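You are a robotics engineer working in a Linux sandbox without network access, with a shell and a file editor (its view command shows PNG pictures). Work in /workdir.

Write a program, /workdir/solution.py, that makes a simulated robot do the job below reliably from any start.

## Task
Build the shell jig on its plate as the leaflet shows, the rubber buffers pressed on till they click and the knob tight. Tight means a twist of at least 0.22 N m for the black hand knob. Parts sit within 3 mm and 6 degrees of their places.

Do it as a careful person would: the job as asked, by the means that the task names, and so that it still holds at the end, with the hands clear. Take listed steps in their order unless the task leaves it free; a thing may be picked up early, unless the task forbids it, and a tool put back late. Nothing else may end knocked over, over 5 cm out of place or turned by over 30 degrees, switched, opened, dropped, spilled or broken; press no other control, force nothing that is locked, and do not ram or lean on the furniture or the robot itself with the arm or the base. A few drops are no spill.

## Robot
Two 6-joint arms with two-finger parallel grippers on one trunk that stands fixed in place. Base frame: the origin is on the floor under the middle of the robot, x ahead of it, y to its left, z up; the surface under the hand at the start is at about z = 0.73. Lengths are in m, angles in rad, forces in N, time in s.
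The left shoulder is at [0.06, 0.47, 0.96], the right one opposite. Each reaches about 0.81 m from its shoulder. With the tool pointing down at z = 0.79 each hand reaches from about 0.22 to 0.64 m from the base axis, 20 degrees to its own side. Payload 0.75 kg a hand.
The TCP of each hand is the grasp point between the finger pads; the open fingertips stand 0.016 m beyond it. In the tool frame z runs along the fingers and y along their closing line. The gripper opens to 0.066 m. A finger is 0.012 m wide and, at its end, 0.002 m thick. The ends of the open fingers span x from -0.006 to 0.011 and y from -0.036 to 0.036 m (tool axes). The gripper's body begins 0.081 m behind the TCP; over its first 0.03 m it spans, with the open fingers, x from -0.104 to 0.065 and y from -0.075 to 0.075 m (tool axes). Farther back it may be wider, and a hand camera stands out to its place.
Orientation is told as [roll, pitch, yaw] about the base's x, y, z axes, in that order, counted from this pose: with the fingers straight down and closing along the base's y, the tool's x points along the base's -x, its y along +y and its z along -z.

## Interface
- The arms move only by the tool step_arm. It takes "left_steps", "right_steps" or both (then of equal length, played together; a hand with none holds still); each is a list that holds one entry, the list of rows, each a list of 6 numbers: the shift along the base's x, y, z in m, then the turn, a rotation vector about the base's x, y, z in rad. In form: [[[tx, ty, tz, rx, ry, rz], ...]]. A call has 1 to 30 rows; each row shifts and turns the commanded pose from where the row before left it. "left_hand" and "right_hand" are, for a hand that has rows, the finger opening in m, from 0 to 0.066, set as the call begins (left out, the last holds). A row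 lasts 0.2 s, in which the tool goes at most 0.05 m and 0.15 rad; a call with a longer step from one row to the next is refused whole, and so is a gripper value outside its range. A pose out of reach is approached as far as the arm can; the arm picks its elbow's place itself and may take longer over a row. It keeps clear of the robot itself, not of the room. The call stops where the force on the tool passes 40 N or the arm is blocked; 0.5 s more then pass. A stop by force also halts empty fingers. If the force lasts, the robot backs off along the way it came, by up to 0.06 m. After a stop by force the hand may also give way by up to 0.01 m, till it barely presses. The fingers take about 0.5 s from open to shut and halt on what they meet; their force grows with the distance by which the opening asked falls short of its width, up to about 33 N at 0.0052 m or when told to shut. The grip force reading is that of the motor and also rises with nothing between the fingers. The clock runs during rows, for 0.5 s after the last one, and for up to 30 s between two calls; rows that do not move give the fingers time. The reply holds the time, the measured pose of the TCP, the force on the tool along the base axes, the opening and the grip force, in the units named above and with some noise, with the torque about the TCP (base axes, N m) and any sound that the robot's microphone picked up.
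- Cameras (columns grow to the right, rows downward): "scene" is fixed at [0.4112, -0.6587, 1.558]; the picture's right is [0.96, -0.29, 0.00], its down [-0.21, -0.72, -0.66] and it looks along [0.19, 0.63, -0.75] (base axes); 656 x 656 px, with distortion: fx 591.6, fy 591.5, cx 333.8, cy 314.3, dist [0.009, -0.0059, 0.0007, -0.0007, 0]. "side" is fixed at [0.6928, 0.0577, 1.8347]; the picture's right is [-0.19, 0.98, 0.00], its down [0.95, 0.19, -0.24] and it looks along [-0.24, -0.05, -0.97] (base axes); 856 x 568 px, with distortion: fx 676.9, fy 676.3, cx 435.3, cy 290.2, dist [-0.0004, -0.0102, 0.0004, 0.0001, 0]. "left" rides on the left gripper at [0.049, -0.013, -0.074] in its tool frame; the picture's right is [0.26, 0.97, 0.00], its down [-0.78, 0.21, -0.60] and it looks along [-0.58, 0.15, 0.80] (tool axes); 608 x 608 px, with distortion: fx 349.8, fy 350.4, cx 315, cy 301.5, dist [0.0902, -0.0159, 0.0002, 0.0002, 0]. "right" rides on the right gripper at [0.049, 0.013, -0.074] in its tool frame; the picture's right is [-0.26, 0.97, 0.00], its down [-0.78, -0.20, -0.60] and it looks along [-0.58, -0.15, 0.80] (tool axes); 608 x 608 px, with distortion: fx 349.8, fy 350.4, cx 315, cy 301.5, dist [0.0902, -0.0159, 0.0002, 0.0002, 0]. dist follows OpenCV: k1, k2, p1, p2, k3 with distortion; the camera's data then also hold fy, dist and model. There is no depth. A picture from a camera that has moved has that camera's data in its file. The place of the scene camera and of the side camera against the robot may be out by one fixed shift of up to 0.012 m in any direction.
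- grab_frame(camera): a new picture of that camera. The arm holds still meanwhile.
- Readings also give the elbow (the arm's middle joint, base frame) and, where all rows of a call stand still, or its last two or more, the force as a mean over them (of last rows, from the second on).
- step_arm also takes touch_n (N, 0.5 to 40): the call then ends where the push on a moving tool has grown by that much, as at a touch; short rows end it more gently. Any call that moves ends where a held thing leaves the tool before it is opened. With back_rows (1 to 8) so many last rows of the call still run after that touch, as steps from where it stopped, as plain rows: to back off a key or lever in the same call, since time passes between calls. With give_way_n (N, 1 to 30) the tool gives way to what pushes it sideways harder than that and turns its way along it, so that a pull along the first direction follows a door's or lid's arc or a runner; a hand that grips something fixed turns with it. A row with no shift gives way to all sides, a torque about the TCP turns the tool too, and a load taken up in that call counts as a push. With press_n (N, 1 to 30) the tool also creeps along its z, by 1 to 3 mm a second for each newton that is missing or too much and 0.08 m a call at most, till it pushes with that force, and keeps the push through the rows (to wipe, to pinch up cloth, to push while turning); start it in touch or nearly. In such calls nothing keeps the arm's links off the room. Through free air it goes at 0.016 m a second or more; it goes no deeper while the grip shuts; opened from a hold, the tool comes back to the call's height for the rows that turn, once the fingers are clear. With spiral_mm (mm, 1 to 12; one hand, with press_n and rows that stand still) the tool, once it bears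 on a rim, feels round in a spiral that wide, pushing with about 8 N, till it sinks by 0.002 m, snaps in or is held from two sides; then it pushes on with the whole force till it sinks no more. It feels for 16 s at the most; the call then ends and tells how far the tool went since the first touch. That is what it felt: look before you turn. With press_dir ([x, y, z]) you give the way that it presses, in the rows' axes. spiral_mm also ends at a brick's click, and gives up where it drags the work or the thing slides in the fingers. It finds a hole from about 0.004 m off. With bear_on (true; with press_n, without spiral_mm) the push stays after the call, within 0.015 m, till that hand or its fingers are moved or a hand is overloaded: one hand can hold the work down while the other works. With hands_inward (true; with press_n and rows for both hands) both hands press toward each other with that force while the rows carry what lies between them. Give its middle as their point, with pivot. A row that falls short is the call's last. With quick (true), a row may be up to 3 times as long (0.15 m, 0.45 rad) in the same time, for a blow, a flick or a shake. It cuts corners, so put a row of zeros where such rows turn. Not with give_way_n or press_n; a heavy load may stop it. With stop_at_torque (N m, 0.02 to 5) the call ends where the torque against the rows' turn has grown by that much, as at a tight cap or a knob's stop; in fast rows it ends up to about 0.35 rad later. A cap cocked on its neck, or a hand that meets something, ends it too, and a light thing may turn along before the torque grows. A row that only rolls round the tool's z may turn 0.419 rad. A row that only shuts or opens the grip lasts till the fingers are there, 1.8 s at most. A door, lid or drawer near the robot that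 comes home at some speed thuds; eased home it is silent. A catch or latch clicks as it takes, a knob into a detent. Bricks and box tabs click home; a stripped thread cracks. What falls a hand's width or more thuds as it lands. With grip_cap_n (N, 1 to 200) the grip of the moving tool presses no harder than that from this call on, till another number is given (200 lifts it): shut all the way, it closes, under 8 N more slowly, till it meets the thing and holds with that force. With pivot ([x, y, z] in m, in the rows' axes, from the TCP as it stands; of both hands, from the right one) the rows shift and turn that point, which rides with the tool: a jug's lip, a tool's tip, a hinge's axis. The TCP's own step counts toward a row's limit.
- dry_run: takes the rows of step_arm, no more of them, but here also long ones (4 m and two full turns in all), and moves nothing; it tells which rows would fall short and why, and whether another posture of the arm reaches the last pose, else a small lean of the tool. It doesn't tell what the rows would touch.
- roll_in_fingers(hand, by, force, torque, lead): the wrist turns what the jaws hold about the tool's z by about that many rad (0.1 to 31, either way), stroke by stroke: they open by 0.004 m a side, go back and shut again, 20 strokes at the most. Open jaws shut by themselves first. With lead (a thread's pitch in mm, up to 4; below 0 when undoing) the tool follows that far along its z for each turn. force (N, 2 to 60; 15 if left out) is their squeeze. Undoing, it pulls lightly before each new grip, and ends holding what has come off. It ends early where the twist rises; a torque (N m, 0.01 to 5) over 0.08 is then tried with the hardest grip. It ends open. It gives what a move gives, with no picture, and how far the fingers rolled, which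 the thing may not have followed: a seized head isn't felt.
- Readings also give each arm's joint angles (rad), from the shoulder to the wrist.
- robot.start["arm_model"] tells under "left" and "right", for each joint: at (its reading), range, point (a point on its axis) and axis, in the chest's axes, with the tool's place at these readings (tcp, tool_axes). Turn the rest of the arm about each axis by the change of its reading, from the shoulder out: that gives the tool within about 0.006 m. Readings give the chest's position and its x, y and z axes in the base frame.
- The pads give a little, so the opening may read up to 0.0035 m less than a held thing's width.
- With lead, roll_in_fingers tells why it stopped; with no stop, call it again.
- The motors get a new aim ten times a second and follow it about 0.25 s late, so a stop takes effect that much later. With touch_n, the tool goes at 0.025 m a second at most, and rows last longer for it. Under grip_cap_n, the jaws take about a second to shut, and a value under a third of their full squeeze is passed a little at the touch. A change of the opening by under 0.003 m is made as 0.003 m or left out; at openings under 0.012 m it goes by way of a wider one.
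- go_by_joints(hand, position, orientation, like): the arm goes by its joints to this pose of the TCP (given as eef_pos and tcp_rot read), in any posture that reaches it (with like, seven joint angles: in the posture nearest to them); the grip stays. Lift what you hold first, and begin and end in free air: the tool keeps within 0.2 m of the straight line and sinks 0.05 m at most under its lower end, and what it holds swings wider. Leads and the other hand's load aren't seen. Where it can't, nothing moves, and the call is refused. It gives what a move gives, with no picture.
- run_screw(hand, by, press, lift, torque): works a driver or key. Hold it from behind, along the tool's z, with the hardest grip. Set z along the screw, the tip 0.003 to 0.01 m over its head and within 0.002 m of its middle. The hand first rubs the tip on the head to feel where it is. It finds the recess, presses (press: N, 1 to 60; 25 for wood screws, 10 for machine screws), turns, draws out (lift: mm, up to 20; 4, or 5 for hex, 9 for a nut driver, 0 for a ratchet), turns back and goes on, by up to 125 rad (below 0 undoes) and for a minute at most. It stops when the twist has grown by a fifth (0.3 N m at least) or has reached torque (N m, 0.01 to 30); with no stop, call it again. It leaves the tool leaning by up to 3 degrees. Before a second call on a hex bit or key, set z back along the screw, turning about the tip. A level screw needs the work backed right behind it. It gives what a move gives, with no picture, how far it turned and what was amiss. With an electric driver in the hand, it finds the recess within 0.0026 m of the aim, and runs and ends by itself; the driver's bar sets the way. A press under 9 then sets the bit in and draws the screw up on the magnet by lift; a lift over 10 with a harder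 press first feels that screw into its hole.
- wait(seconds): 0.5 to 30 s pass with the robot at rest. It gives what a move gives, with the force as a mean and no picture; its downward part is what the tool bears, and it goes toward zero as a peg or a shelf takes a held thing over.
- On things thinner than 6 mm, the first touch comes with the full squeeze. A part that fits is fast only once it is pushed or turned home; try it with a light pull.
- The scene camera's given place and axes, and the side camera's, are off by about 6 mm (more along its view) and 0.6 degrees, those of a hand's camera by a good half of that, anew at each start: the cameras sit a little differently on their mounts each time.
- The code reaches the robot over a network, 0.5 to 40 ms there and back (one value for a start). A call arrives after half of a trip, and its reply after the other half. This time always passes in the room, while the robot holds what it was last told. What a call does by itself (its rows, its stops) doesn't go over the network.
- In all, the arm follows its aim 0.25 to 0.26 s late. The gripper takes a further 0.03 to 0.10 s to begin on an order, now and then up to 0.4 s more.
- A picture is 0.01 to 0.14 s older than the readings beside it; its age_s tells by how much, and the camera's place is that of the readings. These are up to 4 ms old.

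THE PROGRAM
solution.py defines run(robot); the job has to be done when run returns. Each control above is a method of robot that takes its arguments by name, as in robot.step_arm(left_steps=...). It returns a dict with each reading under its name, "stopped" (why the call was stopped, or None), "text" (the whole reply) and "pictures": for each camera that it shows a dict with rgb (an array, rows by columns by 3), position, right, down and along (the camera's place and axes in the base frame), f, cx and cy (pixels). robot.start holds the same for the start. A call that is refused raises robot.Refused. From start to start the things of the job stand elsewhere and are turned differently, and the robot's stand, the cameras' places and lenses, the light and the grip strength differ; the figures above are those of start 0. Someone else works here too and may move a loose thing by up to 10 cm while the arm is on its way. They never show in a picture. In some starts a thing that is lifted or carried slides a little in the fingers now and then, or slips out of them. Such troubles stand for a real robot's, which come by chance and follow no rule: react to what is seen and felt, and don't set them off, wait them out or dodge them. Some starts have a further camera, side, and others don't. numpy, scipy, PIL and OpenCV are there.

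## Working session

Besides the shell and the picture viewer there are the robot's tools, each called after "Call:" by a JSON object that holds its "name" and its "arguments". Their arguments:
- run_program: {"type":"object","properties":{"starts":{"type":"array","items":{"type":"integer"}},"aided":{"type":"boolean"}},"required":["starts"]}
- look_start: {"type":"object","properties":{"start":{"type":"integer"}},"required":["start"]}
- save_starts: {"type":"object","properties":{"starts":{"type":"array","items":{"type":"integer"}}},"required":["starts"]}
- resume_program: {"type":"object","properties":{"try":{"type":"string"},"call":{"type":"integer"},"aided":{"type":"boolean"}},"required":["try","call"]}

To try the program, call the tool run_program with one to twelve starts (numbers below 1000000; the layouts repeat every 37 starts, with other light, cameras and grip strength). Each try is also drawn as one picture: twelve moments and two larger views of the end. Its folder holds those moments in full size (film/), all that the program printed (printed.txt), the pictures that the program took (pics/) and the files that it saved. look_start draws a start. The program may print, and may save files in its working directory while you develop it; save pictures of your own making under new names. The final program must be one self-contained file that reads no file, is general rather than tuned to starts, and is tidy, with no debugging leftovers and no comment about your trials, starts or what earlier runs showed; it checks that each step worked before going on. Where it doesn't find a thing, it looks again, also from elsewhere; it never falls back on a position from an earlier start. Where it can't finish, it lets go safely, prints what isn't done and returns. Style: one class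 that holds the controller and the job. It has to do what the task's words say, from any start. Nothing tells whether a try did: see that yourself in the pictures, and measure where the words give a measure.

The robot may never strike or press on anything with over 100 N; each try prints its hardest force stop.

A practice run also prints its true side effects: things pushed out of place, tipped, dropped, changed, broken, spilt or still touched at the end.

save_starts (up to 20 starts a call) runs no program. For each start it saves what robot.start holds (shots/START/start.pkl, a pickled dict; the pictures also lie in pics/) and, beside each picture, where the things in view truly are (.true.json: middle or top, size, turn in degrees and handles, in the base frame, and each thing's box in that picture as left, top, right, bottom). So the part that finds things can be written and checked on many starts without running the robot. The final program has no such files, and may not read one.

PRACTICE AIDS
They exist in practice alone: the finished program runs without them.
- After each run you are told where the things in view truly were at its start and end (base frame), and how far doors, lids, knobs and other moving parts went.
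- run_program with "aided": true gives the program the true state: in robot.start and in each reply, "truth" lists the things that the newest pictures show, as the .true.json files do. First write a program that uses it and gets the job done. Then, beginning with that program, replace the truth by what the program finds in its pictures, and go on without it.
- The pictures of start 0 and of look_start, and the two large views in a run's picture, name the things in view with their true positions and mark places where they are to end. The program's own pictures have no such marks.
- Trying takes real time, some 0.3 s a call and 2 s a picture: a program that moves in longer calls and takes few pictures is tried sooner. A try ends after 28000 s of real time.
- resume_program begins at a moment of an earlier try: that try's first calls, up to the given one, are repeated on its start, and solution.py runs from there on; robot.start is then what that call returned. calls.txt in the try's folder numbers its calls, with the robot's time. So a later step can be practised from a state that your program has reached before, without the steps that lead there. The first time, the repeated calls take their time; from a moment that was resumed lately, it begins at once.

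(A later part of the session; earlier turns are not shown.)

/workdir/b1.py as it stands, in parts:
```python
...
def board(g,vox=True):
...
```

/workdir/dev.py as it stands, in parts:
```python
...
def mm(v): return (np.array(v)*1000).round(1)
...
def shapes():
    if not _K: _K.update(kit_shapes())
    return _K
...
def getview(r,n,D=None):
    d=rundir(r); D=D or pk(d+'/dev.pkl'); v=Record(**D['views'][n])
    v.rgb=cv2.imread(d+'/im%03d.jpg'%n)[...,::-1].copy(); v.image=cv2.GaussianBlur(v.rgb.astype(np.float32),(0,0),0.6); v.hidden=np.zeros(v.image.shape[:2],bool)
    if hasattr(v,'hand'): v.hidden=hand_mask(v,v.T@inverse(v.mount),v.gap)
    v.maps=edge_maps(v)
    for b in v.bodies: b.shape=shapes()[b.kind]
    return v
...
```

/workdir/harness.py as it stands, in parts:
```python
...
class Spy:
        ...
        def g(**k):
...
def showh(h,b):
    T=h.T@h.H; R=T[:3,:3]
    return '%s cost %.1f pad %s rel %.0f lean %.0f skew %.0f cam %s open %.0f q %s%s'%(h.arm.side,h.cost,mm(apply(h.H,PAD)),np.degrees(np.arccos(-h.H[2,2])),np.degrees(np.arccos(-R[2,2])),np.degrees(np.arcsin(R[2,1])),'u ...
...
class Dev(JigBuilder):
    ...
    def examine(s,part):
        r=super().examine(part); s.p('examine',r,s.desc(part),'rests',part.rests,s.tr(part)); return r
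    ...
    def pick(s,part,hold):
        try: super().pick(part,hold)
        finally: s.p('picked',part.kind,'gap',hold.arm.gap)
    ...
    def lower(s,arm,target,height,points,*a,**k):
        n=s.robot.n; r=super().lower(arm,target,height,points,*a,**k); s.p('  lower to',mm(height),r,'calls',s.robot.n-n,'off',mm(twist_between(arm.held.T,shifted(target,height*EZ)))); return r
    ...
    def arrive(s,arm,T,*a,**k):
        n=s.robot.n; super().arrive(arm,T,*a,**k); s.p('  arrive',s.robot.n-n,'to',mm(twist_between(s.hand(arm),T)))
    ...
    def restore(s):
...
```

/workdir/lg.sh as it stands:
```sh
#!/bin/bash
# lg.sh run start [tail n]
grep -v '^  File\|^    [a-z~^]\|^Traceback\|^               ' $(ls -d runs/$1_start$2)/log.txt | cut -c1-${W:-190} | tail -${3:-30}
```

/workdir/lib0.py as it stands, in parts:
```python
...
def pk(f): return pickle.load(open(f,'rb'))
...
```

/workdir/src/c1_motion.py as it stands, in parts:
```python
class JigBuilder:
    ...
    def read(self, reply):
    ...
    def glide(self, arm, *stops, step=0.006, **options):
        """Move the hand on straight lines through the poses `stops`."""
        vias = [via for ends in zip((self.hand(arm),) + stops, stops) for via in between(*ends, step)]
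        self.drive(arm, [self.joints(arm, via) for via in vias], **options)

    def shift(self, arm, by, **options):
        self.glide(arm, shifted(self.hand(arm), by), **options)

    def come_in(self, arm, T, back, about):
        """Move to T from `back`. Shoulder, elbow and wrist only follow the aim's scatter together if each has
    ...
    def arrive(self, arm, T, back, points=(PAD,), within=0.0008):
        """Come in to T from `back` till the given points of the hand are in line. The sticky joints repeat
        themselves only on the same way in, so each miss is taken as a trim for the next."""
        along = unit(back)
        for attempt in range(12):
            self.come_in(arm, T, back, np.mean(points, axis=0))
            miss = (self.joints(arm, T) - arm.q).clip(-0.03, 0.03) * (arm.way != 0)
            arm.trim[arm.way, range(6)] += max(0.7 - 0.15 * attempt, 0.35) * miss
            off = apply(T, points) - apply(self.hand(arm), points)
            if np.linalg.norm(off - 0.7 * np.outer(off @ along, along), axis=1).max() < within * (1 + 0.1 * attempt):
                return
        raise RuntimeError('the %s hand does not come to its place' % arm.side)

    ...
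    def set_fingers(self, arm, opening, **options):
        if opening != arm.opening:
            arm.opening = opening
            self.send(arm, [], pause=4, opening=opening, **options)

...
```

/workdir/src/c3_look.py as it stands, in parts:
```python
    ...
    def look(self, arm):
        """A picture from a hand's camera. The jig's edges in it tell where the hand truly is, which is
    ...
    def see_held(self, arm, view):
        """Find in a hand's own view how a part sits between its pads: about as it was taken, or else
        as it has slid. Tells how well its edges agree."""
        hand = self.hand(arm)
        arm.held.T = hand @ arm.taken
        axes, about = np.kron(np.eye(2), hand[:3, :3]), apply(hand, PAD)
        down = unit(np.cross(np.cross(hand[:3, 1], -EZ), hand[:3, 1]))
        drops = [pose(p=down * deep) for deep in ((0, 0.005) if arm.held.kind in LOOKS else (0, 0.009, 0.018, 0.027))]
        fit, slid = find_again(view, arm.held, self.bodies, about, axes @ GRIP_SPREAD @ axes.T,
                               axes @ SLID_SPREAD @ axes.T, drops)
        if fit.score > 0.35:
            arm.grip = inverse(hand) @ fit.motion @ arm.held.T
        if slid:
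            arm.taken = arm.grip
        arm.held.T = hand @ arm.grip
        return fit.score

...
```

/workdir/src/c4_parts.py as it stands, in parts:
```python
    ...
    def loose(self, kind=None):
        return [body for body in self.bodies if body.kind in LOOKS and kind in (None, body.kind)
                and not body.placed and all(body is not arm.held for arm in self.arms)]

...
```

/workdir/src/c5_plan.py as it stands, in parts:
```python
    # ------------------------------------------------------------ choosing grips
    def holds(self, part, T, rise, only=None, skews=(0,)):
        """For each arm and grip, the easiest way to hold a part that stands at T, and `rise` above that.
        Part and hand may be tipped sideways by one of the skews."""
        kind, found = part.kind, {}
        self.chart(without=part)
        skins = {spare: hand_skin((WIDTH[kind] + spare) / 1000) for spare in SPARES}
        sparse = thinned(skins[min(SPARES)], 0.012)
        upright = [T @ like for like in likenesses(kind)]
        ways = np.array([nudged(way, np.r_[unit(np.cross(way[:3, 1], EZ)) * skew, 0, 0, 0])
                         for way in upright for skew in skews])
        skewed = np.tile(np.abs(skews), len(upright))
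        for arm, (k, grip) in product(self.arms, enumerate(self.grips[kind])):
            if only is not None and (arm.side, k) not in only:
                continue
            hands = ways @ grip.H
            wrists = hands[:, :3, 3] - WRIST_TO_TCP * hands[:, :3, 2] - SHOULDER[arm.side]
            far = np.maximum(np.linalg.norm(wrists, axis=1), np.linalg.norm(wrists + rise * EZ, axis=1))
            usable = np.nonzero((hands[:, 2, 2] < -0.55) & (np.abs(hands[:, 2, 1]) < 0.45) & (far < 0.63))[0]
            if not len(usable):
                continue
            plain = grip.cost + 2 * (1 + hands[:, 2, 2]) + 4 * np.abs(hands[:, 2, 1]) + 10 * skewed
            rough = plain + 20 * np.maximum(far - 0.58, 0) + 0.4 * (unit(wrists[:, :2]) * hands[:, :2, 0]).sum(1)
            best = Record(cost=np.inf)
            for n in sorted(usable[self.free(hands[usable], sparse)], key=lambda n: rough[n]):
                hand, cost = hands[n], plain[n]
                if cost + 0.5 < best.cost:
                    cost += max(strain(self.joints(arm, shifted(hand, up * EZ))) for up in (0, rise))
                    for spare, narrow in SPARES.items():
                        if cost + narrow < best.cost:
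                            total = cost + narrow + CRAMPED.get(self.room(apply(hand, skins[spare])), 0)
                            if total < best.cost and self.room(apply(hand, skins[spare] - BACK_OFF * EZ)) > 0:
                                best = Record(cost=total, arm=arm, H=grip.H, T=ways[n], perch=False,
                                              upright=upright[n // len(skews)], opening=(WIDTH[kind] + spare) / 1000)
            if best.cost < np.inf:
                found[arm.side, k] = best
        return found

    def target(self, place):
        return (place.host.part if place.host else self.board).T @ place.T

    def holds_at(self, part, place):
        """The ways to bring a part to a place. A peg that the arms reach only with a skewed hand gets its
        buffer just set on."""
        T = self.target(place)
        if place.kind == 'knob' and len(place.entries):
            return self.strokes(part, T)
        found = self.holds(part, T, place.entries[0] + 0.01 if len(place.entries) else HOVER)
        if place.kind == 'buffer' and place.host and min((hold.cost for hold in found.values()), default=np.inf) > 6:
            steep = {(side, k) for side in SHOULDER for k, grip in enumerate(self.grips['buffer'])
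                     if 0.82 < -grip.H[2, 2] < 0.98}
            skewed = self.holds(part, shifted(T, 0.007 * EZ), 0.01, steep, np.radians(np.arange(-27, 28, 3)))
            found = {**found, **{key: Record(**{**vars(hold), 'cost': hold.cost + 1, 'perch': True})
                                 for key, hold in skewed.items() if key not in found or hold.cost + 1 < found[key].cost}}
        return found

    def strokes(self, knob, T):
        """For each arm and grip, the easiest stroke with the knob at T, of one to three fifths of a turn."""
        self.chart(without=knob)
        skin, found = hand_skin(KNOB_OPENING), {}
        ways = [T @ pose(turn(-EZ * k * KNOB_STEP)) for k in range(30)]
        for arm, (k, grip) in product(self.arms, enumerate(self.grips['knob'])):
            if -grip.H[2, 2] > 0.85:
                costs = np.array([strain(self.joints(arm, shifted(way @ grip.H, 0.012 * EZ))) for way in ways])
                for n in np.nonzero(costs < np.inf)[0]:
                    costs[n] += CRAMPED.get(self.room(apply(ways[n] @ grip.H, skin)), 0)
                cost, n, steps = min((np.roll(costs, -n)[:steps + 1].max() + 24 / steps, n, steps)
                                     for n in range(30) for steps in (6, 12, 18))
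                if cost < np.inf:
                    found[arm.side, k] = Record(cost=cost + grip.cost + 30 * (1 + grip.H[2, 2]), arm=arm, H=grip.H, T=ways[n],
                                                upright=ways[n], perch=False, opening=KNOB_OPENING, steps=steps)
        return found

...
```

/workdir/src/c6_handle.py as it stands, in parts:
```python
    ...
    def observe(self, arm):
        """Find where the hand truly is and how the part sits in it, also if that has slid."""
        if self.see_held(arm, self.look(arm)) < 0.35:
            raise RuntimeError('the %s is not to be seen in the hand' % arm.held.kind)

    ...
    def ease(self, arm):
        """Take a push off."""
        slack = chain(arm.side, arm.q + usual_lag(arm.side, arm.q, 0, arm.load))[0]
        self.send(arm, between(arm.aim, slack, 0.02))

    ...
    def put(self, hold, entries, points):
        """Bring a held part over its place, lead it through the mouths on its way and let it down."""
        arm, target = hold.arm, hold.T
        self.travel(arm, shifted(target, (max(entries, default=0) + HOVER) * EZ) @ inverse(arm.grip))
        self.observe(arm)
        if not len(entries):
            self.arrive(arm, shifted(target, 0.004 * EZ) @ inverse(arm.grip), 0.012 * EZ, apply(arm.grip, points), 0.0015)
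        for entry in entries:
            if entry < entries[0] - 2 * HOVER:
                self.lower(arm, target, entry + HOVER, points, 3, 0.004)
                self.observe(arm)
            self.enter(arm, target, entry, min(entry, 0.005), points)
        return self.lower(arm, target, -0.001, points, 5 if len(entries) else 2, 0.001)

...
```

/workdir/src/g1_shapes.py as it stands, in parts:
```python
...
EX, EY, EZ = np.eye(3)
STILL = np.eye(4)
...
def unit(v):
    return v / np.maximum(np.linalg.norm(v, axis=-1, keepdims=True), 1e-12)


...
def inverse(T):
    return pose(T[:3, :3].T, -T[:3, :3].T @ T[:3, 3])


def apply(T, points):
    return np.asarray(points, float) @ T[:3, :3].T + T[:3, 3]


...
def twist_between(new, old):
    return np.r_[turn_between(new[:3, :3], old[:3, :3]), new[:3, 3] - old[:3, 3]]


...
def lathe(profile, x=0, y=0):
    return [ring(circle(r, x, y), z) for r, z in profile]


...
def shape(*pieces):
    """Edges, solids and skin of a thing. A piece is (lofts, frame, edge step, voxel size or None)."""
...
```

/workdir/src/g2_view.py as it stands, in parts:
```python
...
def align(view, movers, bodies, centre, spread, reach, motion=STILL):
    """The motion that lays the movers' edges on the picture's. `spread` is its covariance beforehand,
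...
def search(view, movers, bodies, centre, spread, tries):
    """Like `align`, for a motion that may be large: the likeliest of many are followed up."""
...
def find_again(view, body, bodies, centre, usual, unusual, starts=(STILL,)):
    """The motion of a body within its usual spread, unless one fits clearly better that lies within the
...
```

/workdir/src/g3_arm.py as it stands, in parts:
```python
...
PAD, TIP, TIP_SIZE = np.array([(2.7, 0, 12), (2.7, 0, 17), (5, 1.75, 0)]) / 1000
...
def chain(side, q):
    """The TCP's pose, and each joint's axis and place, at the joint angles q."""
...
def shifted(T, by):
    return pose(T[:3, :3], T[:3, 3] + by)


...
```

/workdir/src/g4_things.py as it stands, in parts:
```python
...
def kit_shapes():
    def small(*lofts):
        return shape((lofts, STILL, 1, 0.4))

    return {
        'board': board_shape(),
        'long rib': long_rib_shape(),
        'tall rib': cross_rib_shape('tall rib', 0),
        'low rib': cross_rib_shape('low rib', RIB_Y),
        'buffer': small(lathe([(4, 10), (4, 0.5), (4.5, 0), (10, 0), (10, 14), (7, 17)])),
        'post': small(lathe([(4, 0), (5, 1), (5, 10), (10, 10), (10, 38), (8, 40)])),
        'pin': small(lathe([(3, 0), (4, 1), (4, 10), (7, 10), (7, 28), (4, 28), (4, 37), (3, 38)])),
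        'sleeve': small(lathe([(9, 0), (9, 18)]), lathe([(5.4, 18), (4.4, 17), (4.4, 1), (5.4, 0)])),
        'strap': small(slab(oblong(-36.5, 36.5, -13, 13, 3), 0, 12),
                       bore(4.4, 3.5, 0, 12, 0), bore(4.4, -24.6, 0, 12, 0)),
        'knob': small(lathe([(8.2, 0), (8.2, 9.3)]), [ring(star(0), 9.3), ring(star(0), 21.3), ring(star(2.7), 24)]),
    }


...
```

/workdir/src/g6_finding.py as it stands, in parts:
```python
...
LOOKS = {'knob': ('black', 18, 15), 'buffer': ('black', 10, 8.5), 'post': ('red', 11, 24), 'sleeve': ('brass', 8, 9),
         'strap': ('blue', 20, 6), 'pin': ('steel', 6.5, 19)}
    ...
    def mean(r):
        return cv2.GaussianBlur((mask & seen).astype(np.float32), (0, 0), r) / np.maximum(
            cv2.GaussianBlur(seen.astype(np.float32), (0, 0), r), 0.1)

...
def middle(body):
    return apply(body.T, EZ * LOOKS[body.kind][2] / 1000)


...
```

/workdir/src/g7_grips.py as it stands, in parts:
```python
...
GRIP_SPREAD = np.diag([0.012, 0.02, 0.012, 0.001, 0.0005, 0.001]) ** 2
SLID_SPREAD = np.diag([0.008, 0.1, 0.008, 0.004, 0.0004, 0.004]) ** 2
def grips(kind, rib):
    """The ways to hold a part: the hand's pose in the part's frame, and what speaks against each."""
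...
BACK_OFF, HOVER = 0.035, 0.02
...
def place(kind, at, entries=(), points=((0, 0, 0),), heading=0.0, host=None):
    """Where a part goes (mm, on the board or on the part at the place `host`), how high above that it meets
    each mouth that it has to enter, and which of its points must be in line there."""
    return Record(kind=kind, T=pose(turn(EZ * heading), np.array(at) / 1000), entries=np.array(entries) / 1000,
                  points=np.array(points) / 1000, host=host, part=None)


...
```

View /workdir/v/a.png

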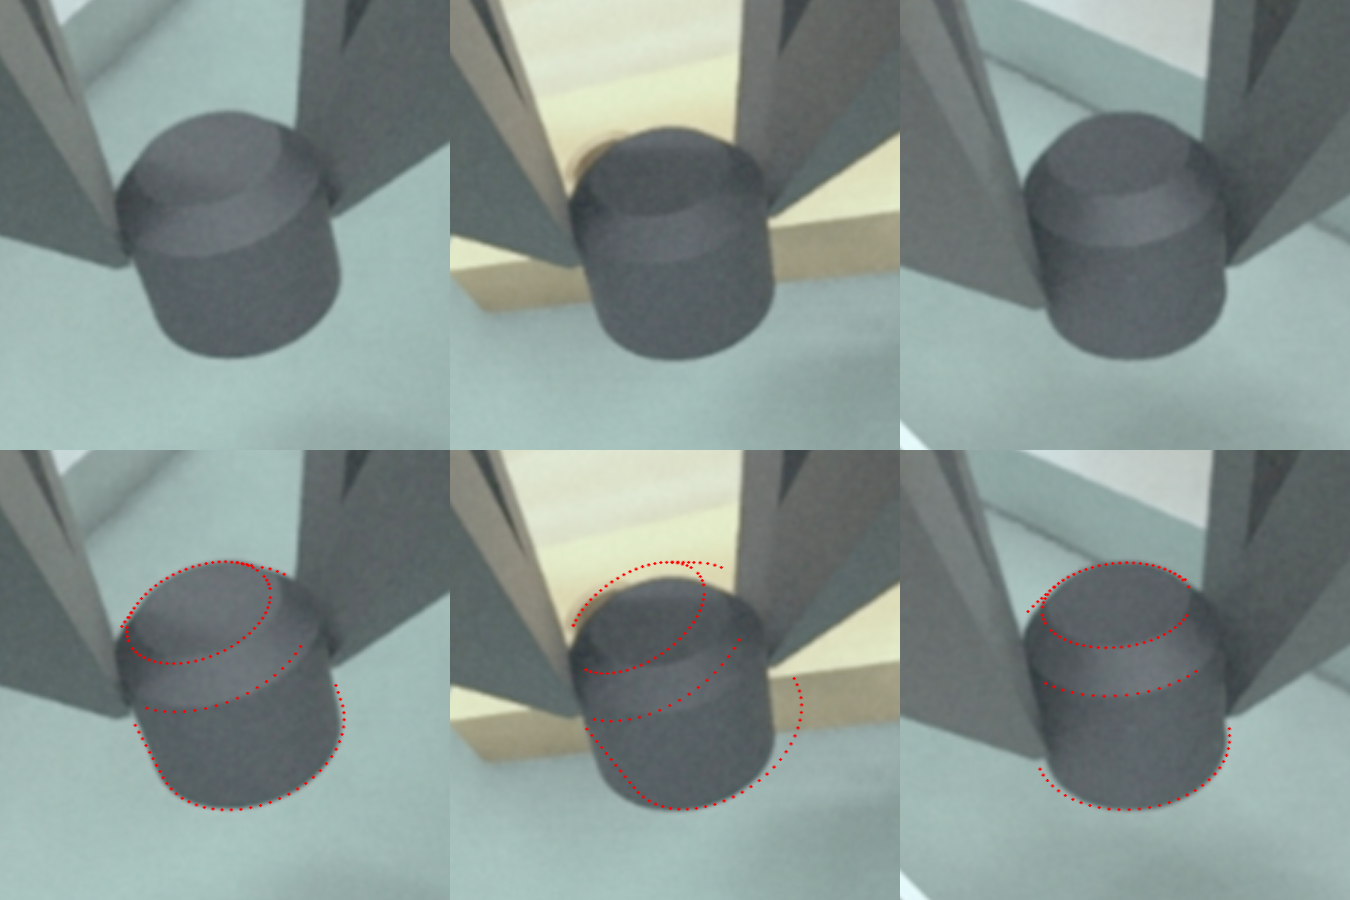

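```bash
cd /workdir && cat > t.py <<'EOF'
from dev import *
def bs(r,z0,z1,z2,r2): return shape(([lathe([(4,10),(4,0.5),(4.5,z0),(r,z0),(r,z1),(r2,z2)])],STILL,1,0.4))
S={'now':shapes()['buffer'],'small':bs(9.7,0.2,14,16.8,6.9)}
for r,ns in (('runs/021_start2',(0,1,2,3,4,5,6,7)),('runs/020_start2',(1,2,3,4,5,6,8,9,10))):
  for n in ns:
    v=getview(r,n); H=v.T@inverse(v.mount); B=v.bodies[0].T
    p=min((b for b in v.bodies if b.kind=='buffer'),key=lambda b:np.linalg.norm(b.T[:3,3]-H[:3,3]))
    th=[t for t in v.truth if t['name']=='rubber buffer']; O=np.array([0.52,0.08,0.742])
    t=min(th,key=lambda t:np.linalg.norm(t['centre']-O-apply(inverse(B),middle(p)))); tc=apply(B,t['centre']-O)
    out=[]
    for k,s in S.items():
        q=Record(**vars(p)); q.shape=s
        f=align(v,[q],[q]+[b for b in v.bodies if b is not p],middle(q),np.diag([0.01]*3+[0.01]*3)**2,4); q.T=f.motion@q.T
        f=align(v,[q],[q]+[b for b in v.bodies if b is not p],middle(q),np.diag([0.01]*3+[0.01]*3)**2,2); q.T=f.motion@q.T
        e=v.T[:3,3]; out.append('%s %.2f d %.1f'%(k,f.score,1000*(np.linalg.norm(middle(q)-e)-np.linalg.norm(tc-e))))
    print(r[5:8],n,'gap',v.gap,'dist',mm(np.linalg.norm(tc-e)),out)
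EOF
python3 t.py
```

```text
021 0 gap 0.0659 dist 162.6 ['now 0.71 d 0.1', 'small 0.71 d -4.2']
021 1 gap 0.0331 dist 132.2 ['now 0.75 d 1.5', 'small 0.76 d -1.8']
021 2 gap 0.0191 dist 94.9 ['now 0.59 d 3.4', 'small 0.58 d 0.9']
021 3 gap 0.0191 dist 95.3 ['now 0.59 d 3.0', 'small 0.58 d 0.5']
021 4 gap 0.0191 dist 95.3 ['now 0.58 d 2.9', 'small 0.57 d 0.5']
021 5 gap 0.032 dist 129.2 ['now 0.76 d 0.9', 'small 0.75 d -2.5']
021 6 gap 0.0659 dist 162.4 ['now 0.72 d 0.1', 'small 0.73 d -4.2']
021 7 gap 0.0281 dist 130.7 ['now 0.72 d 0.6', 'small 0.71 d -2.8']
020 1 gap 0.0659 dist 158.7 ['now 0.72 d 1.2', 'small 0.70 d -3.3']
020 2 gap 0.032 dist 124.4 ['now 0.75 d 1.0', 'small 0.73 d -2.3']
020 3 gap 0.0172 dist 96.6 ['now 0.66 d 3.3', 'small 0.65 d 0.8']
020 4 gap 0.032 dist 129.6 ['now 0.74 d -0.4', 'small 0.73 d -3.7']
020 5 gap 0.032 dist 131.7 ['now 0.77 d 0.4', 'small 0.76 d -3.0']
020 6 gap 0.0168 dist 95.8 ['now 0.73 d 4.3', 'small 0.70 d 1.7']
020 8 gap 0.0659 dist 161.4 ['now 0.72 d 0.1', 'small 0.72 d -4.1']
020 9 gap 0.032 dist 126.7 ['now 0.74 d 1.1', 'small 0.74 d -2.3']
020 10 gap 0.0168 dist 93.8 ['now 0.63 d 4.0', 'small 0.61 d 1.6']
```

```bash
cd /workdir && cat > t.py <<'EOF'
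from dev import *
def bs(sx,sy,sz=1): return shape(([[r*(sx,sy,sz) for r in lathe([(4,10),(4,0.5),(4.5,0),(10,0),(10,14),(7,17)])]],STILL,1,0.4))
S={k:bs(*k) for k in ((1,1),(1,0.97),(1,0.95),(1,0.93),(1.02,0.95),(1,0.9))}
for r,ns in (('runs/021_start2',(2,3,4)),('runs/020_start2',(3,6,10))):
  for n in ns:
    v=getview(r,n); H=v.T@inverse(v.mount); B=v.bodies[0].T
    p=min((b for b in v.bodies if b.kind=='buffer'),key=lambda b:np.linalg.norm(b.T[:3,3]-H[:3,3]))
    th=[t for t in v.truth if t['name']=='rubber buffer']; O=np.array([0.52,0.08,0.742])
    t=min(th,key=lambda t:np.linalg.norm(t['centre']-O-apply(inverse(B),middle(p)))); tc=apply(B,t['centre']-O)
    out=[]
    for k,s in S.items():
        q=Record(**vars(p)); q.shape=s
        for reach in (4,2): f=align(v,[q],[q]+[b for b in v.bodies if b is not p],middle(q),np.diag([0.03]*3+[0.01]*3)**2,reach); q.T=f.motion@q.T
        e=v.T[:3,3]; out.append('%.2f d %.1f'%(f.score,1000*(np.linalg.norm(middle(q)-e)-np.linalg.norm(tc-e))))
    print(r[5:8],n,'gap',v.gap,out,(H[:3,:3].T@p.T[:3,1]).round(2))
EOF
python3 t.py
```

```text
021 2 gap 0.0191 ['0.74 d 3.4', '0.74 d 2.4', '0.71 d 1.8', '0.64 d 1.5', '0.66 d 2.4', '0.56 d 1.5'] [0.08 0.98 0.19]
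021 3 gap 0.0191 ['0.74 d 3.0', '0.74 d 1.9', '0.70 d 1.3', '0.64 d 1.0', '0.68 d 1.9', '0.55 d 1.0'] [0.08 0.98 0.18]
021 4 gap 0.0191 ['0.74 d 3.0', '0.74 d 1.9', '0.70 d 1.3', '0.64 d 1.0', '0.67 d 1.9', '0.54 d 1.0'] [0.08 0.98 0.18]
020 3 gap 0.0172 ['0.68 d 3.2', '0.70 d 2.7', '0.72 d 2.1', '0.73 d 1.6', '0.72 d 2.7', '0.72 d 0.7'] [-0.  1. -0.]
020 6 gap 0.0168 ['0.73 d 4.2', '0.77 d 3.6', '0.79 d 3.1', '0.79 d 2.6', '0.78 d 3.8', '0.78 d 1.8'] [0. 1. 0.]
020 10 gap 0.0168 ['0.64 d 4.0', '0.68 d 3.4', '0.68 d 2.9', '0.69 d 2.3', '0.68 d 3.4', '0.67 d 1.6'] [-0.  1. -0.]
```

```bash
cd /workdir && python3 - <<'EOF'
import re
def sub(f,a,b,n=1):
    s=open(f).read(); assert s.count(a)>=1,(f,a); open(f,'w').write(s.replace(a,b) if n==0 else s.replace(a,b,n))
sub('src/g4_things.py',"""        return shape((lofts, STILL, 1, 0.4))

    return {""","""        return shape((lofts, STILL, 1, 0.4))

    buffer = lathe([(4, 10), (4, 0.5), (4.5, 0), (10, 0), (10, 14), (7, 17)])
    return {""")
sub('src/g4_things.py',"""        'buffer': small(lathe([(4, 10), (4, 0.5), (4.5, 0), (10, 0), (10, 14), (7, 17)])),
""","""        'buffer': small(buffer),
        'squeezed buffer': small([level * (0.975, 0.925, 0.975) + 0.2 * EZ for level in buffer]),
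""")
sub('src/c3_look.py',"""        hand = self.hand(arm)
        arm.held.T = hand @ arm.taken
""","""        hand, kind = self.hand(arm), arm.held.kind
        model = Record(shape=self.shapes.get('squeezed ' + kind, arm.held.shape), T=hand @ arm.taken)
        bodies = [model if body is arm.held else body for body in self.bodies]
""")
sub('src/c3_look.py',"if arm.held.kind in LOOKS else","if kind in LOOKS else")
sub('src/c3_look.py',"""find_again(view, arm.held, self.bodies, about, axes @ GRIP_SPREAD @ axes.T,
                               axes @ SLID_SPREAD @ axes.T, drops)""","""find_again(view, model, bodies, about, axes @ GRIP_SPREAD @ axes.T, axes @ SLID_SPREAD @ axes.T, drops)""")
sub('src/c3_look.py',"fit.motion @ arm.held.T","fit.motion @ model.T")
EOF
cat > ed.py <<'EOF'
def sub(f,a,b,n=1):
    f=f if '.' in f else __import__('glob').glob('/workdir/src/%s*.py'%f)[0]
    s=open(f).read(); assert s.count(a)==n,(f,a,s.count(a)); open(f,'w').write(s.replace(a,b))
def method(f,name,new):
    "replace (or append) a method/function"
    import re
    f=__import__('glob').glob('/workdir/src/%s*.py'%f)[0]; s=open(f).read(); ind='    ' if '/c' in f[12:] else ''
    m=re.search(r'^%sdef %s\(.*?(?=^%s[^\s]|\Z)'%(ind,name,ind),s,re.S|re.M)
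    new=new.strip('\n')+'\n' if new.strip() else ''
    if m: s=s[:m.start()]+new+(re.search(r'\n*\Z',m.group(0)).group(0)[1:] if new else '')+s[m.end():]
    else: s=s.rstrip('\n')+('\n\n' if ind else '\n\n\n')+new+('' if ind else '\n\n')
    open(f,'w').write(s)
EOF
cat > e8.py <<'EOF'
def main(b):
    b.restore(); arm=b.right; pl=b.places[8]; T=b.target(pl)
    part=min(b.loose('buffer'),key=lambda p:np.linalg.norm(middle(p)-(0.4,-0.2,0.75))); b.examine(part)
    steep={('right',k) for k,g in enumerate(b.grips['buffer']) if 0.88<-g.H[2,2]<0.94 and apply(g.H,PAD)[2]>0.0125}
    def state(t):
        b.look(arm); th=[x for x in b.robot.truth if x['name']=='rubber buffer']; x=min(th,key=lambda x:np.linalg.norm(x['centre']-b.O-apply(inverse(b.board.T),T[:3,3])))
        b.p('###',t,mm(x['centre']-b.O),'tilt',x['tilt']); return x['tilt']
    for deg,mode in ((12,0),(16,0),(20,0),(24,1),(24,1),(20,1),(24,1),(16,1)):
        hs=b.holds(part,shifted(T,0.006*EZ),0.01,steep,np.radians([deg,-deg])); here=b.holds(part,part.T,0.04,steep)
        key=min((k for k in hs if k in here),key=lambda k:hs[k].cost+here[k].cost); hold=hs[key]
        b.p('===',deg,mode,showh(hold,b))
        b.pick(part,here[key]); b.put(hold,[0.004],pl.points)
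        state('held')
        b.ease(arm); b.set_fingers(arm,0.025); arm.held,arm.load=None,0.0; part.T=hold.T
        t=state('opened') if mode==0 else 30
        if t>8:
            hand=b.hand(arm); low=TIP-EY*np.sign(hand[2,1])*0.0125; side=unit(hand[:3,1]*(1,1,0))*-np.sign(hand[2,1])
            at=apply(hand,low); d=side*(0.010-(at-T[:3,3])@side); b.p('d',mm(d),'tip z',mm(at-T[:3,3]))
            b.glide(arm,shifted(hand,d+0.006*EZ),shifted(hand,d+0.016*EZ),step=0.003); b.p('moved',mm(twist_between(b.hand(arm),hand)))
            t=state('nudged')
        b.shift(arm,-BACK_OFF*b.hand(arm)[:3,2])
        if t>8: break
        part.T=shifted(T,0.002*EZ); part.rests=True
EOF
./build.py e8.py runs/018_start0/ck_p4.pkl runs/018_start2/ck_p4.pkl
```

```text
1788 lines
```

Call:
{"name": "resume_program", "arguments": {"try": "018_start2", "call": 164, "aided": true}}

```text
start 2: the program ran to its end; ended at 525 s after 45 calls; force stops 0; side effects: jig pad0 is still touched; picture: runs/022_start2/film.png
truly, at the start (base frame, m): long rib middle [0.51, 0.468, 0.812], turned 0.0 degrees; long rib middle [0.51, 0.425, 0.812], turned 0.0 degrees; low cross rib middle [0.51, 0.382, 0.8], turned 0.0 degrees; tall cross rib middle [0.51, 0.339, 0.809], turned 0.0 degrees; low cross rib middle [0.51, 0.296, 0.8], turned 0.0 degrees; stop post middle [0.642, -0.335, 0.75], turned -169.0 degrees; heel pin middle [0.398, -0.13, 0.761], turned 144.0 degrees; brass sleeve middle [0.382, -0.003, 0.751], turned -132.0 degrees; clamp strap middle [0.375, -0.288, 0.748], turned 98.0 degrees; rubber buffer middle [0.452, -0.168, 0.75], turned -112.0 degrees; rubber buffer middle [0.654, 0.081, 0.75], turned -112.0 degrees; rubber buffer middle [0.524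, -0.211, 0.75], turned 12.0 degrees; rubber buffer middle [0.347, -0.057, 0.75], turned 13.0 degrees; rubber buffer middle [0.383, -0.096, 0.75], turned -91.0 degrees; rubber buffer middle [0.582, -0.228, 0.75], turned 45.0 degrees; black hand knob middle [0.531, -0.299, 0.754], turned 18.0 degrees
truly, at the end (base frame, m): long rib middle [0.497, 0.08, 0.817], turned -90.0 degrees; long rib middle [0.545, 0.08, 0.817], turned 90.0 degrees; low cross rib middle [0.521, 0.142, 0.816], turned 0.0 degrees; tall cross rib middle [0.52, 0.08, 0.825], turned 0.0 degrees; low cross rib middle [0.521, 0.018, 0.815], turned -1.0 degrees; stop post middle [0.642, -0.335, 0.75], turned -169.0 degrees; heel pin middle [0.398, -0.13, 0.761], turned 144.0 degrees; brass sleeve middle [0.382, -0.003, 0.751], turned -132.0 degrees; clamp strap middle [0.375, -0.288, 0.748], turned 98.0 degrees; rubber buffer middle [0.465, 0.016, 0.846], turned -63.0 degrees; rubber buffer middle [0.654, 0.081, 0.75], turned -112.0 degrees; rubber buffer middle [0.524, -0.211, 0.75], turned 12.0 degrees; rubber buffer middle [0.347, -0.057, 0.75], turned 12.0 degrees; rubber buffer middle [0.383, -0.096, 0.75], turned -91.0 degrees; rubber buffer middle [0.582, -0.228, 0.75], turned 45.0 degrees; black hand knob middle [0.531, -0.299, 0.754], turned 18.0 degrees
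EXC RuntimeError('the right hand does not come to its place')
real 209 s, of it robot 194 s, calls 45, pictures 7, sim 525 s
```

```bash
cd /workdir && W=210 ./lg.sh 022 2 45
```

```text
restore 0.002474831488348192
[3 16s] look right im 0 score 0.68 corr [-0.4 -2.0 0.8 -0.7 -0.6 -0.3]
[3 19s] examine True buffer [-67.1 -248.0 8.4] tilt 0 rests True TRUE [-68.0 -248.0 8.0] tilt 0
[3 19s] === 12 0 right cost 5.9 pad [0.0 0.0 13.0] rel 21 lean 24 skew 12 cam under open 32 q [0.82 0.81 1.04 0.16 0.88 0.3 ]
[6 39s] look right im 1 score 0.77 corr [-3.8 1.0 0.5 -2.2 -0.8 -0.1]
[6 39s]   follow True [-0.3 -0.5 0.0 -0.7 -0.5 -0.2] buffer [-67.8 -248.5 8.2] tilt 0 TRUE [-68.0 -248.0 8.0] tilt 0
[7 43s]   arrive 1 to [2.5 1.2 -4.4 0.5 0.7 0.1]
[8 47s]   arrive 1 to [-2.4 -0.8 -0.6 -0.2 -0.0 0.6]
[10 55s] picked buffer gap 0.0168
[12 72s] look right im 2 score 0.66 corr [0.7 0.5 1.7 0.1 -0.7 0.2]
[12 73s]   held 0.68 grip [-0.3 -6.3 0.1 -0.6 -0.1 -0.1] buffer [-54.6 -64.4 126.1] tilt 12 TRUE [-55.0 -64.0 126.0] tilt 12
[14 85s]   arrive 2 to [2.7 2.2 4.5 0.2 -0.1 -0.7]
[16 95s]   lower to 0.0 True calls 1 off [4.9 -7.7 0.5 0.5 1.1 0.1]
[17 97s]   lower to -1.0 True calls 1 off [5.3 -8.2 -0.1 0.3 0.9 -0.7]
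[18 100s] look right im 3 score 0.59 corr [-1.3 -1.3 0.6 0.2 -0.3 -0.2]
[18 100s] ### held [-55.0 -63.0 98.0] tilt 12
[21 111s] look right im 4 score 0.58 corr [0.6 -0.1 0.4 -0.0 -0.2 -0.1]
[21 111s] ### opened [-55.0 -62.0 97.0] tilt 0
[22 115s] === 16 0 right cost 6.7 pad [0.0 0.0 13.0] rel 27 lean 31 skew 16 cam under open 32 q [0.82 0.74 1.22 0.22 0.66 0.27]
[25 124s] look right im 5 score 0.68 corr [-1.6 -1.0 0.3 0.4 -0.0 -0.7]
[25 125s]   follow True [-0.0 -0.7 -2.0 1.1 -0.2 -0.1] buffer [-55.0 -62.3 96.4] tilt 0 TRUE [-55.0 -62.0 97.0] tilt 0
[28 133s]   arrive 3 to [-1.8 -2.4 -2.1 -0.9 0.2 0.3]
[29 134s]   arrive 1 to [6.7 -0.8 -1.4 0.9 0.6 -0.5]
[31 144s] picked buffer gap 0.0191
[33 151s] look right im 6 score 0.58 corr [-0.3 -1.5 1.0 0.1 -0.2 -0.1]
[33 151s]   held 0.58 grip [0.2 -14.5 0.0 0.3 0.1 -2.4] buffer [-54.8 -64.8 125.5] tilt 16 TRUE [-54.0 -64.0 125.0] tilt 16
         ~~~~^^^
RuntimeError: the right hand does not come to its place
```

```bash
cd /workdir && cat > t.py <<'EOF'
from dev import *
D=pk(sys.argv[1]+'/dev.pkl')
for d in D['drives'][-int(sys.argv[2]):]:
    print(d.n,d.rows,'miss',mm(d.goal-d.q),'way',d.way,'trim',mm(d.trim[d.way,range(6)]),'xyz',mm(chain(d.side,d.q)[0][:3,3]-chain(d.side,d.goal)[0][:3,3]),d.F)
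EOF
cp t.py drv.py; python3 t.py runs/022_start2 14
```

```text
31 6 miss [ 0.   0.2 -5.7  4.8  3.8  0.3] way [ 0 -1 -1  1  1 -1] trim [ 0.   0.   5.3 -1.3  0.  -1.4] xyz [ 0.2 -0.9 -1.5] [4.8, 6.6, -6.9]
32 7 miss [ 0.3 -5.1  8.1  1.5 -4.2  1.4] way [-1 -1  1  1 -1 -1] trim [0. 0. 0. 0. 0. 0.] xyz [ 0.9  0.6 -0.5] [14.5, 14.5, -2.2]
34 5 miss [-3.7  8.9 15.4 -3.7 -7.3 -0.7] way [-1  1  1  1 -1 -1] trim [0. 0. 0. 0. 0. 0.] xyz [ 0.2  4.7 10.9] [-0.9, 0.1, 12.1]
35 6 miss [ 3.2 13.1  8.9 -1.1 -7.4  1.8] way [-1  1  1  1 -1 -1] trim [-2.6  6.1 11.1 -2.8 -5.5 -0.8] xyz [ 2.8  0.6 11. ] [-2.6, -3.9, 20.2]
36 5 miss [-0.5 -5.2 -6.1  5.7  6.8 -6.3] way [ 1  1  1  1 -1 -1] trim [ 0.  13.3 16.1 -3.5 -9.6  0.1] xyz [-0.3 -1.2 -5.1] [1.7, 1.5, 8.5]
37 8 miss [  2.2  -3.8  -9.9 -10.4   9.9  12.6] way [ 0  1  1  1 -1 -1] trim [ 0.  11.2 13.7 -1.3 -7.  -2.5] xyz [-0.5 -1.2 -4.9] [1.0, 1.0, 8.4]
38 8 miss [-1.5 -9.3  2.6  7.4 -0.7 -6.5] way [ 1  1  1  1 -1 -1] trim [-0.2  9.8 10.3 -4.9 -3.5  1.9] xyz [-0.3 -0.3 -5.1] [1.7, 0.5, 5.7]
39 8 miss [ 2.7 -2.6 -7.7  0.6  4.1  0.5] way [-1  1  1  1 -1 -1] trim [-0.8  6.6 11.2 -2.3 -3.8 -0.4] xyz [ 0.3 -2.5 -4.2] [-0.9, -2.2, 7.6]
40 8 miss [-0.5 -0.7 -9.6  0.6  3.2  3.5] way [ 1  1  1  1 -1 -1] trim [-0.7  5.7  8.5 -2.1 -2.4 -0.2] xyz [-1.6 -1.5 -3.8] [-2.1, -1.5, 6.1]
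41 8 miss [-0.5 -3.  -7.3  7.5  3.9 -5.5] way [ 0  1  1  1 -1 -1] trim [ 0.   5.4  5.2 -1.9 -1.2  1. ] xyz [-0.6 -1.8 -4.5] [1.4, 1.2, 4.5]
42 8 miss [ 2.  -4.8 -1.9 -3.6  1.4  3.5] way [ 0  1  1  1 -1 -1] trim [ 0.   4.4  2.6  0.7  0.1 -1. ] xyz [ 0.2 -1.1 -3.5] [1.8, 2.2, 3.8]
43 8 miss [ 2.  -5.3  1.2 -8.6 -5.4 12.5] way [ 1  1  1  1 -1 -1] trim [-0.9  2.7  1.9 -0.5  0.6  0.2] xyz [-0.7 -0.7 -3.2] [-1.6, -1.2, 4.3]
44 8 miss [  2.7  10.6  16.3  -1.4 -15.3  -3.5] way [ 1  1  1  1 -1 -1] trim [-0.2  0.9  2.4 -3.6 -1.3  4.6] xyz [ 2.6  1.3 11.5] [-1.6, -2.3, 17.0]
45 5 miss [-1.3 -4.2 -3.8  2.3  1.5  0.5] way [ 1  1  1  1 -1 -1] trim [ 0.7  4.6  8.  -4.1 -6.6  3.4] xyz [-1.2 -0.6 -4. ] [0.7, 0.7, 4.9]
```

```bash
cd /workdir && python3 - <<'EOF'
from ed import *
sub('c1',".clip(-0.03, 0.03)",".clip(-0.012, 0.012)")
method('c6','enter','''
    def enter(self, hold, entry, depth, points):
        """Lead a held part some depth into a mouth that it meets at the height `entry`. The way in is first
        rehearsed in the air. After a miss the part is looked at anew."""
        arm, back = hold.arm, (0.01 + depth) * hold.up
        for attempt in range(8):
            aside = 0.0007 * (attempt > 1) * (EX * np.cos(2.4 * attempt) + EY * np.sin(2.4 * attempt))
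            mouth = shifted(hold.T, aside + entry * EZ) @ inverse(arm.grip)
            self.arrive(arm, shifted(mouth, 0.005 * hold.up), back, apply(arm.grip, points))
            self.come_in(arm, shifted(mouth, -depth * hold.up), back, apply(arm.grip, points).mean(0))
            if self.lower(arm, hold.T, entry - depth, points, 2.5, depth / 2):
                return
            self.shift(arm, HOVER * hold.up)
            self.observe(arm)
        raise RuntimeError('the %s does not go in' % arm.held.kind)
''')
sub('c6',"shifted(target, (max(entries, default=0) + HOVER) * EZ) @","shifted(target, max(entries, default=0) * EZ + HOVER * hold.up) @")
sub('c6',"self.enter(arm, target, entry,","self.enter(hold, entry,")
sub('c5',"def holds(self, part, T, rise, only=None, skews=(0,)):","def holds(self, part, T, rise, up=EZ, only=None, skews=(0,)):")
sub('c5','''that stands at T, and `rise` above that.
        Part and hand''','''that stands at T, and on its way `up` from
        there by `rise`. Part and hand''')
sub('c5',"wrists + rise * EZ","wrists + rise * up")
sub('c5',"shifted(hand, up * EZ))) for up in (0, rise))","shifted(hand, high * up))) for high in (0, rise))")
sub('c5',"T=ways[n], perch=False,\n","T=ways[n], up=up, perch=False,\n")
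sub('c5',"upright=ways[n], perch=False","upright=ways[n], up=EZ, perch=False")
sub('c5',"""        found = self.holds(part, T, place.entries[0] + 0.01 if len(place.entries) else HOVER)
        if place.kind == 'buffer' and place.host and min(""","""        up = EZ + 0.2 * unit((T - place.host.part.T)[:3, 3] * (1, 1, 0)) if place.host else EZ
        found = self.holds(part, T, place.entries[0] + 0.01 if len(place.entries) else HOVER, up)
        if place.host and min(""")
sub('c5',"0.01, steep,","0.015, up, steep,")
sub('e8.py',"0.01,steep,np.radians([deg,-deg])); here=b.holds(part,part.T,0.04,steep)","0.01,EZ-0.2*EX,steep,np.radians([deg,-deg])); here=b.holds(part,part.T,0.04,EZ,steep)")
sub('e8.py',"((12,0),(16,0),(20,0),(24,1)","((16,0),(20,0),(24,0),(24,1)")
sub('e8.py',"state('held')","b.robot.grab_frame(camera='scene') if 0 else 0")
EOF
./build.py e8.py runs/018_start0/ck_p4.pkl runs/018_start2/ck_p4.pkl
```

```text
1790 lines
```

Call:
{"name": "resume_program", "arguments": {"try": "018_start2", "call": 164, "aided": true}}

```text
start 2: the program ran to its end; ended at 731 s after 159 calls; force stops 0; side effects: jig pad0 is still touched; picture: runs/023_start2/film.png
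truly, at the start (base frame, m): long rib middle [0.51, 0.468, 0.812], turned 0.0 degrees; long rib middle [0.51, 0.425, 0.812], turned 0.0 degrees; low cross rib middle [0.51, 0.382, 0.8], turned 0.0 degrees; tall cross rib middle [0.51, 0.339, 0.809], turned 0.0 degrees; low cross rib middle [0.51, 0.296, 0.8], turned 0.0 degrees; stop post middle [0.642, -0.335, 0.75], turned -169.0 degrees; heel pin middle [0.398, -0.13, 0.761], turned 144.0 degrees; brass sleeve middle [0.382, -0.003, 0.751], turned -132.0 degrees; clamp strap middle [0.375, -0.288, 0.748], turned 98.0 degrees; rubber buffer middle [0.452, -0.168, 0.75], turned -112.0 degrees; rubber buffer middle [0.654, 0.081, 0.75], turned -112.0 degrees; rubber buffer middle [0.524, -0.211, 0.75], turned 12.0 degrees; rubber buffer middle [0.347, -0.057, 0.75], turned 13.0 degrees; rubber buffer middle [0.383, -0.096, 0.75], turned -91.0 degrees; rubber buffer middle [0.582, -0.228, 0.75], turned 45.0 degrees; black hand knob middle [0.531, -0.299, 0.754], turned 18.0 degrees
truly, at the end (base frame, m): long rib middle [0.498, 0.082, 0.817], turned -90.0 degrees; long rib middle [0.546, 0.082, 0.817], turned 90.0 degrees; low cross rib middle [0.522, 0.144, 0.815], turned 0.0 degrees; tall cross rib middle [0.522, 0.082, 0.824], turned 0.0 degrees; low cross rib middle [0.521, 0.02, 0.815], turned 1.0 degrees; stop post middle [0.642, -0.335, 0.75], turned -169.0 degrees; heel pin middle [0.399, -0.129, 0.761], turned 144.0 degrees; brass sleeve middle [0.383, -0.002, 0.751], turned -132.0 degrees; clamp strap middle [0.375, -0.287, 0.748], turned 98.0 degrees; rubber buffer middle [0.463, 0.016, 0.862], turned -47.0 degrees; rubber buffer middle [0.655, 0.082, 0.75], turned -112.0 degrees; rubber buffer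 middle [0.525, -0.21, 0.75], turned 12.0 degrees; rubber buffer middle [0.348, -0.056, 0.75], turned 13.0 degrees; rubber buffer middle [0.384, -0.095, 0.75], turned -91.0 degrees; rubber buffer middle [0.583, -0.227, 0.75], turned 45.0 degrees; black hand knob middle [0.532, -0.298, 0.754], turned 18.0 degrees
EXC RuntimeError('the buffer does not go in')
real 835 s, of it robot 804 s, calls 159, pictures 18, sim 731 s
```

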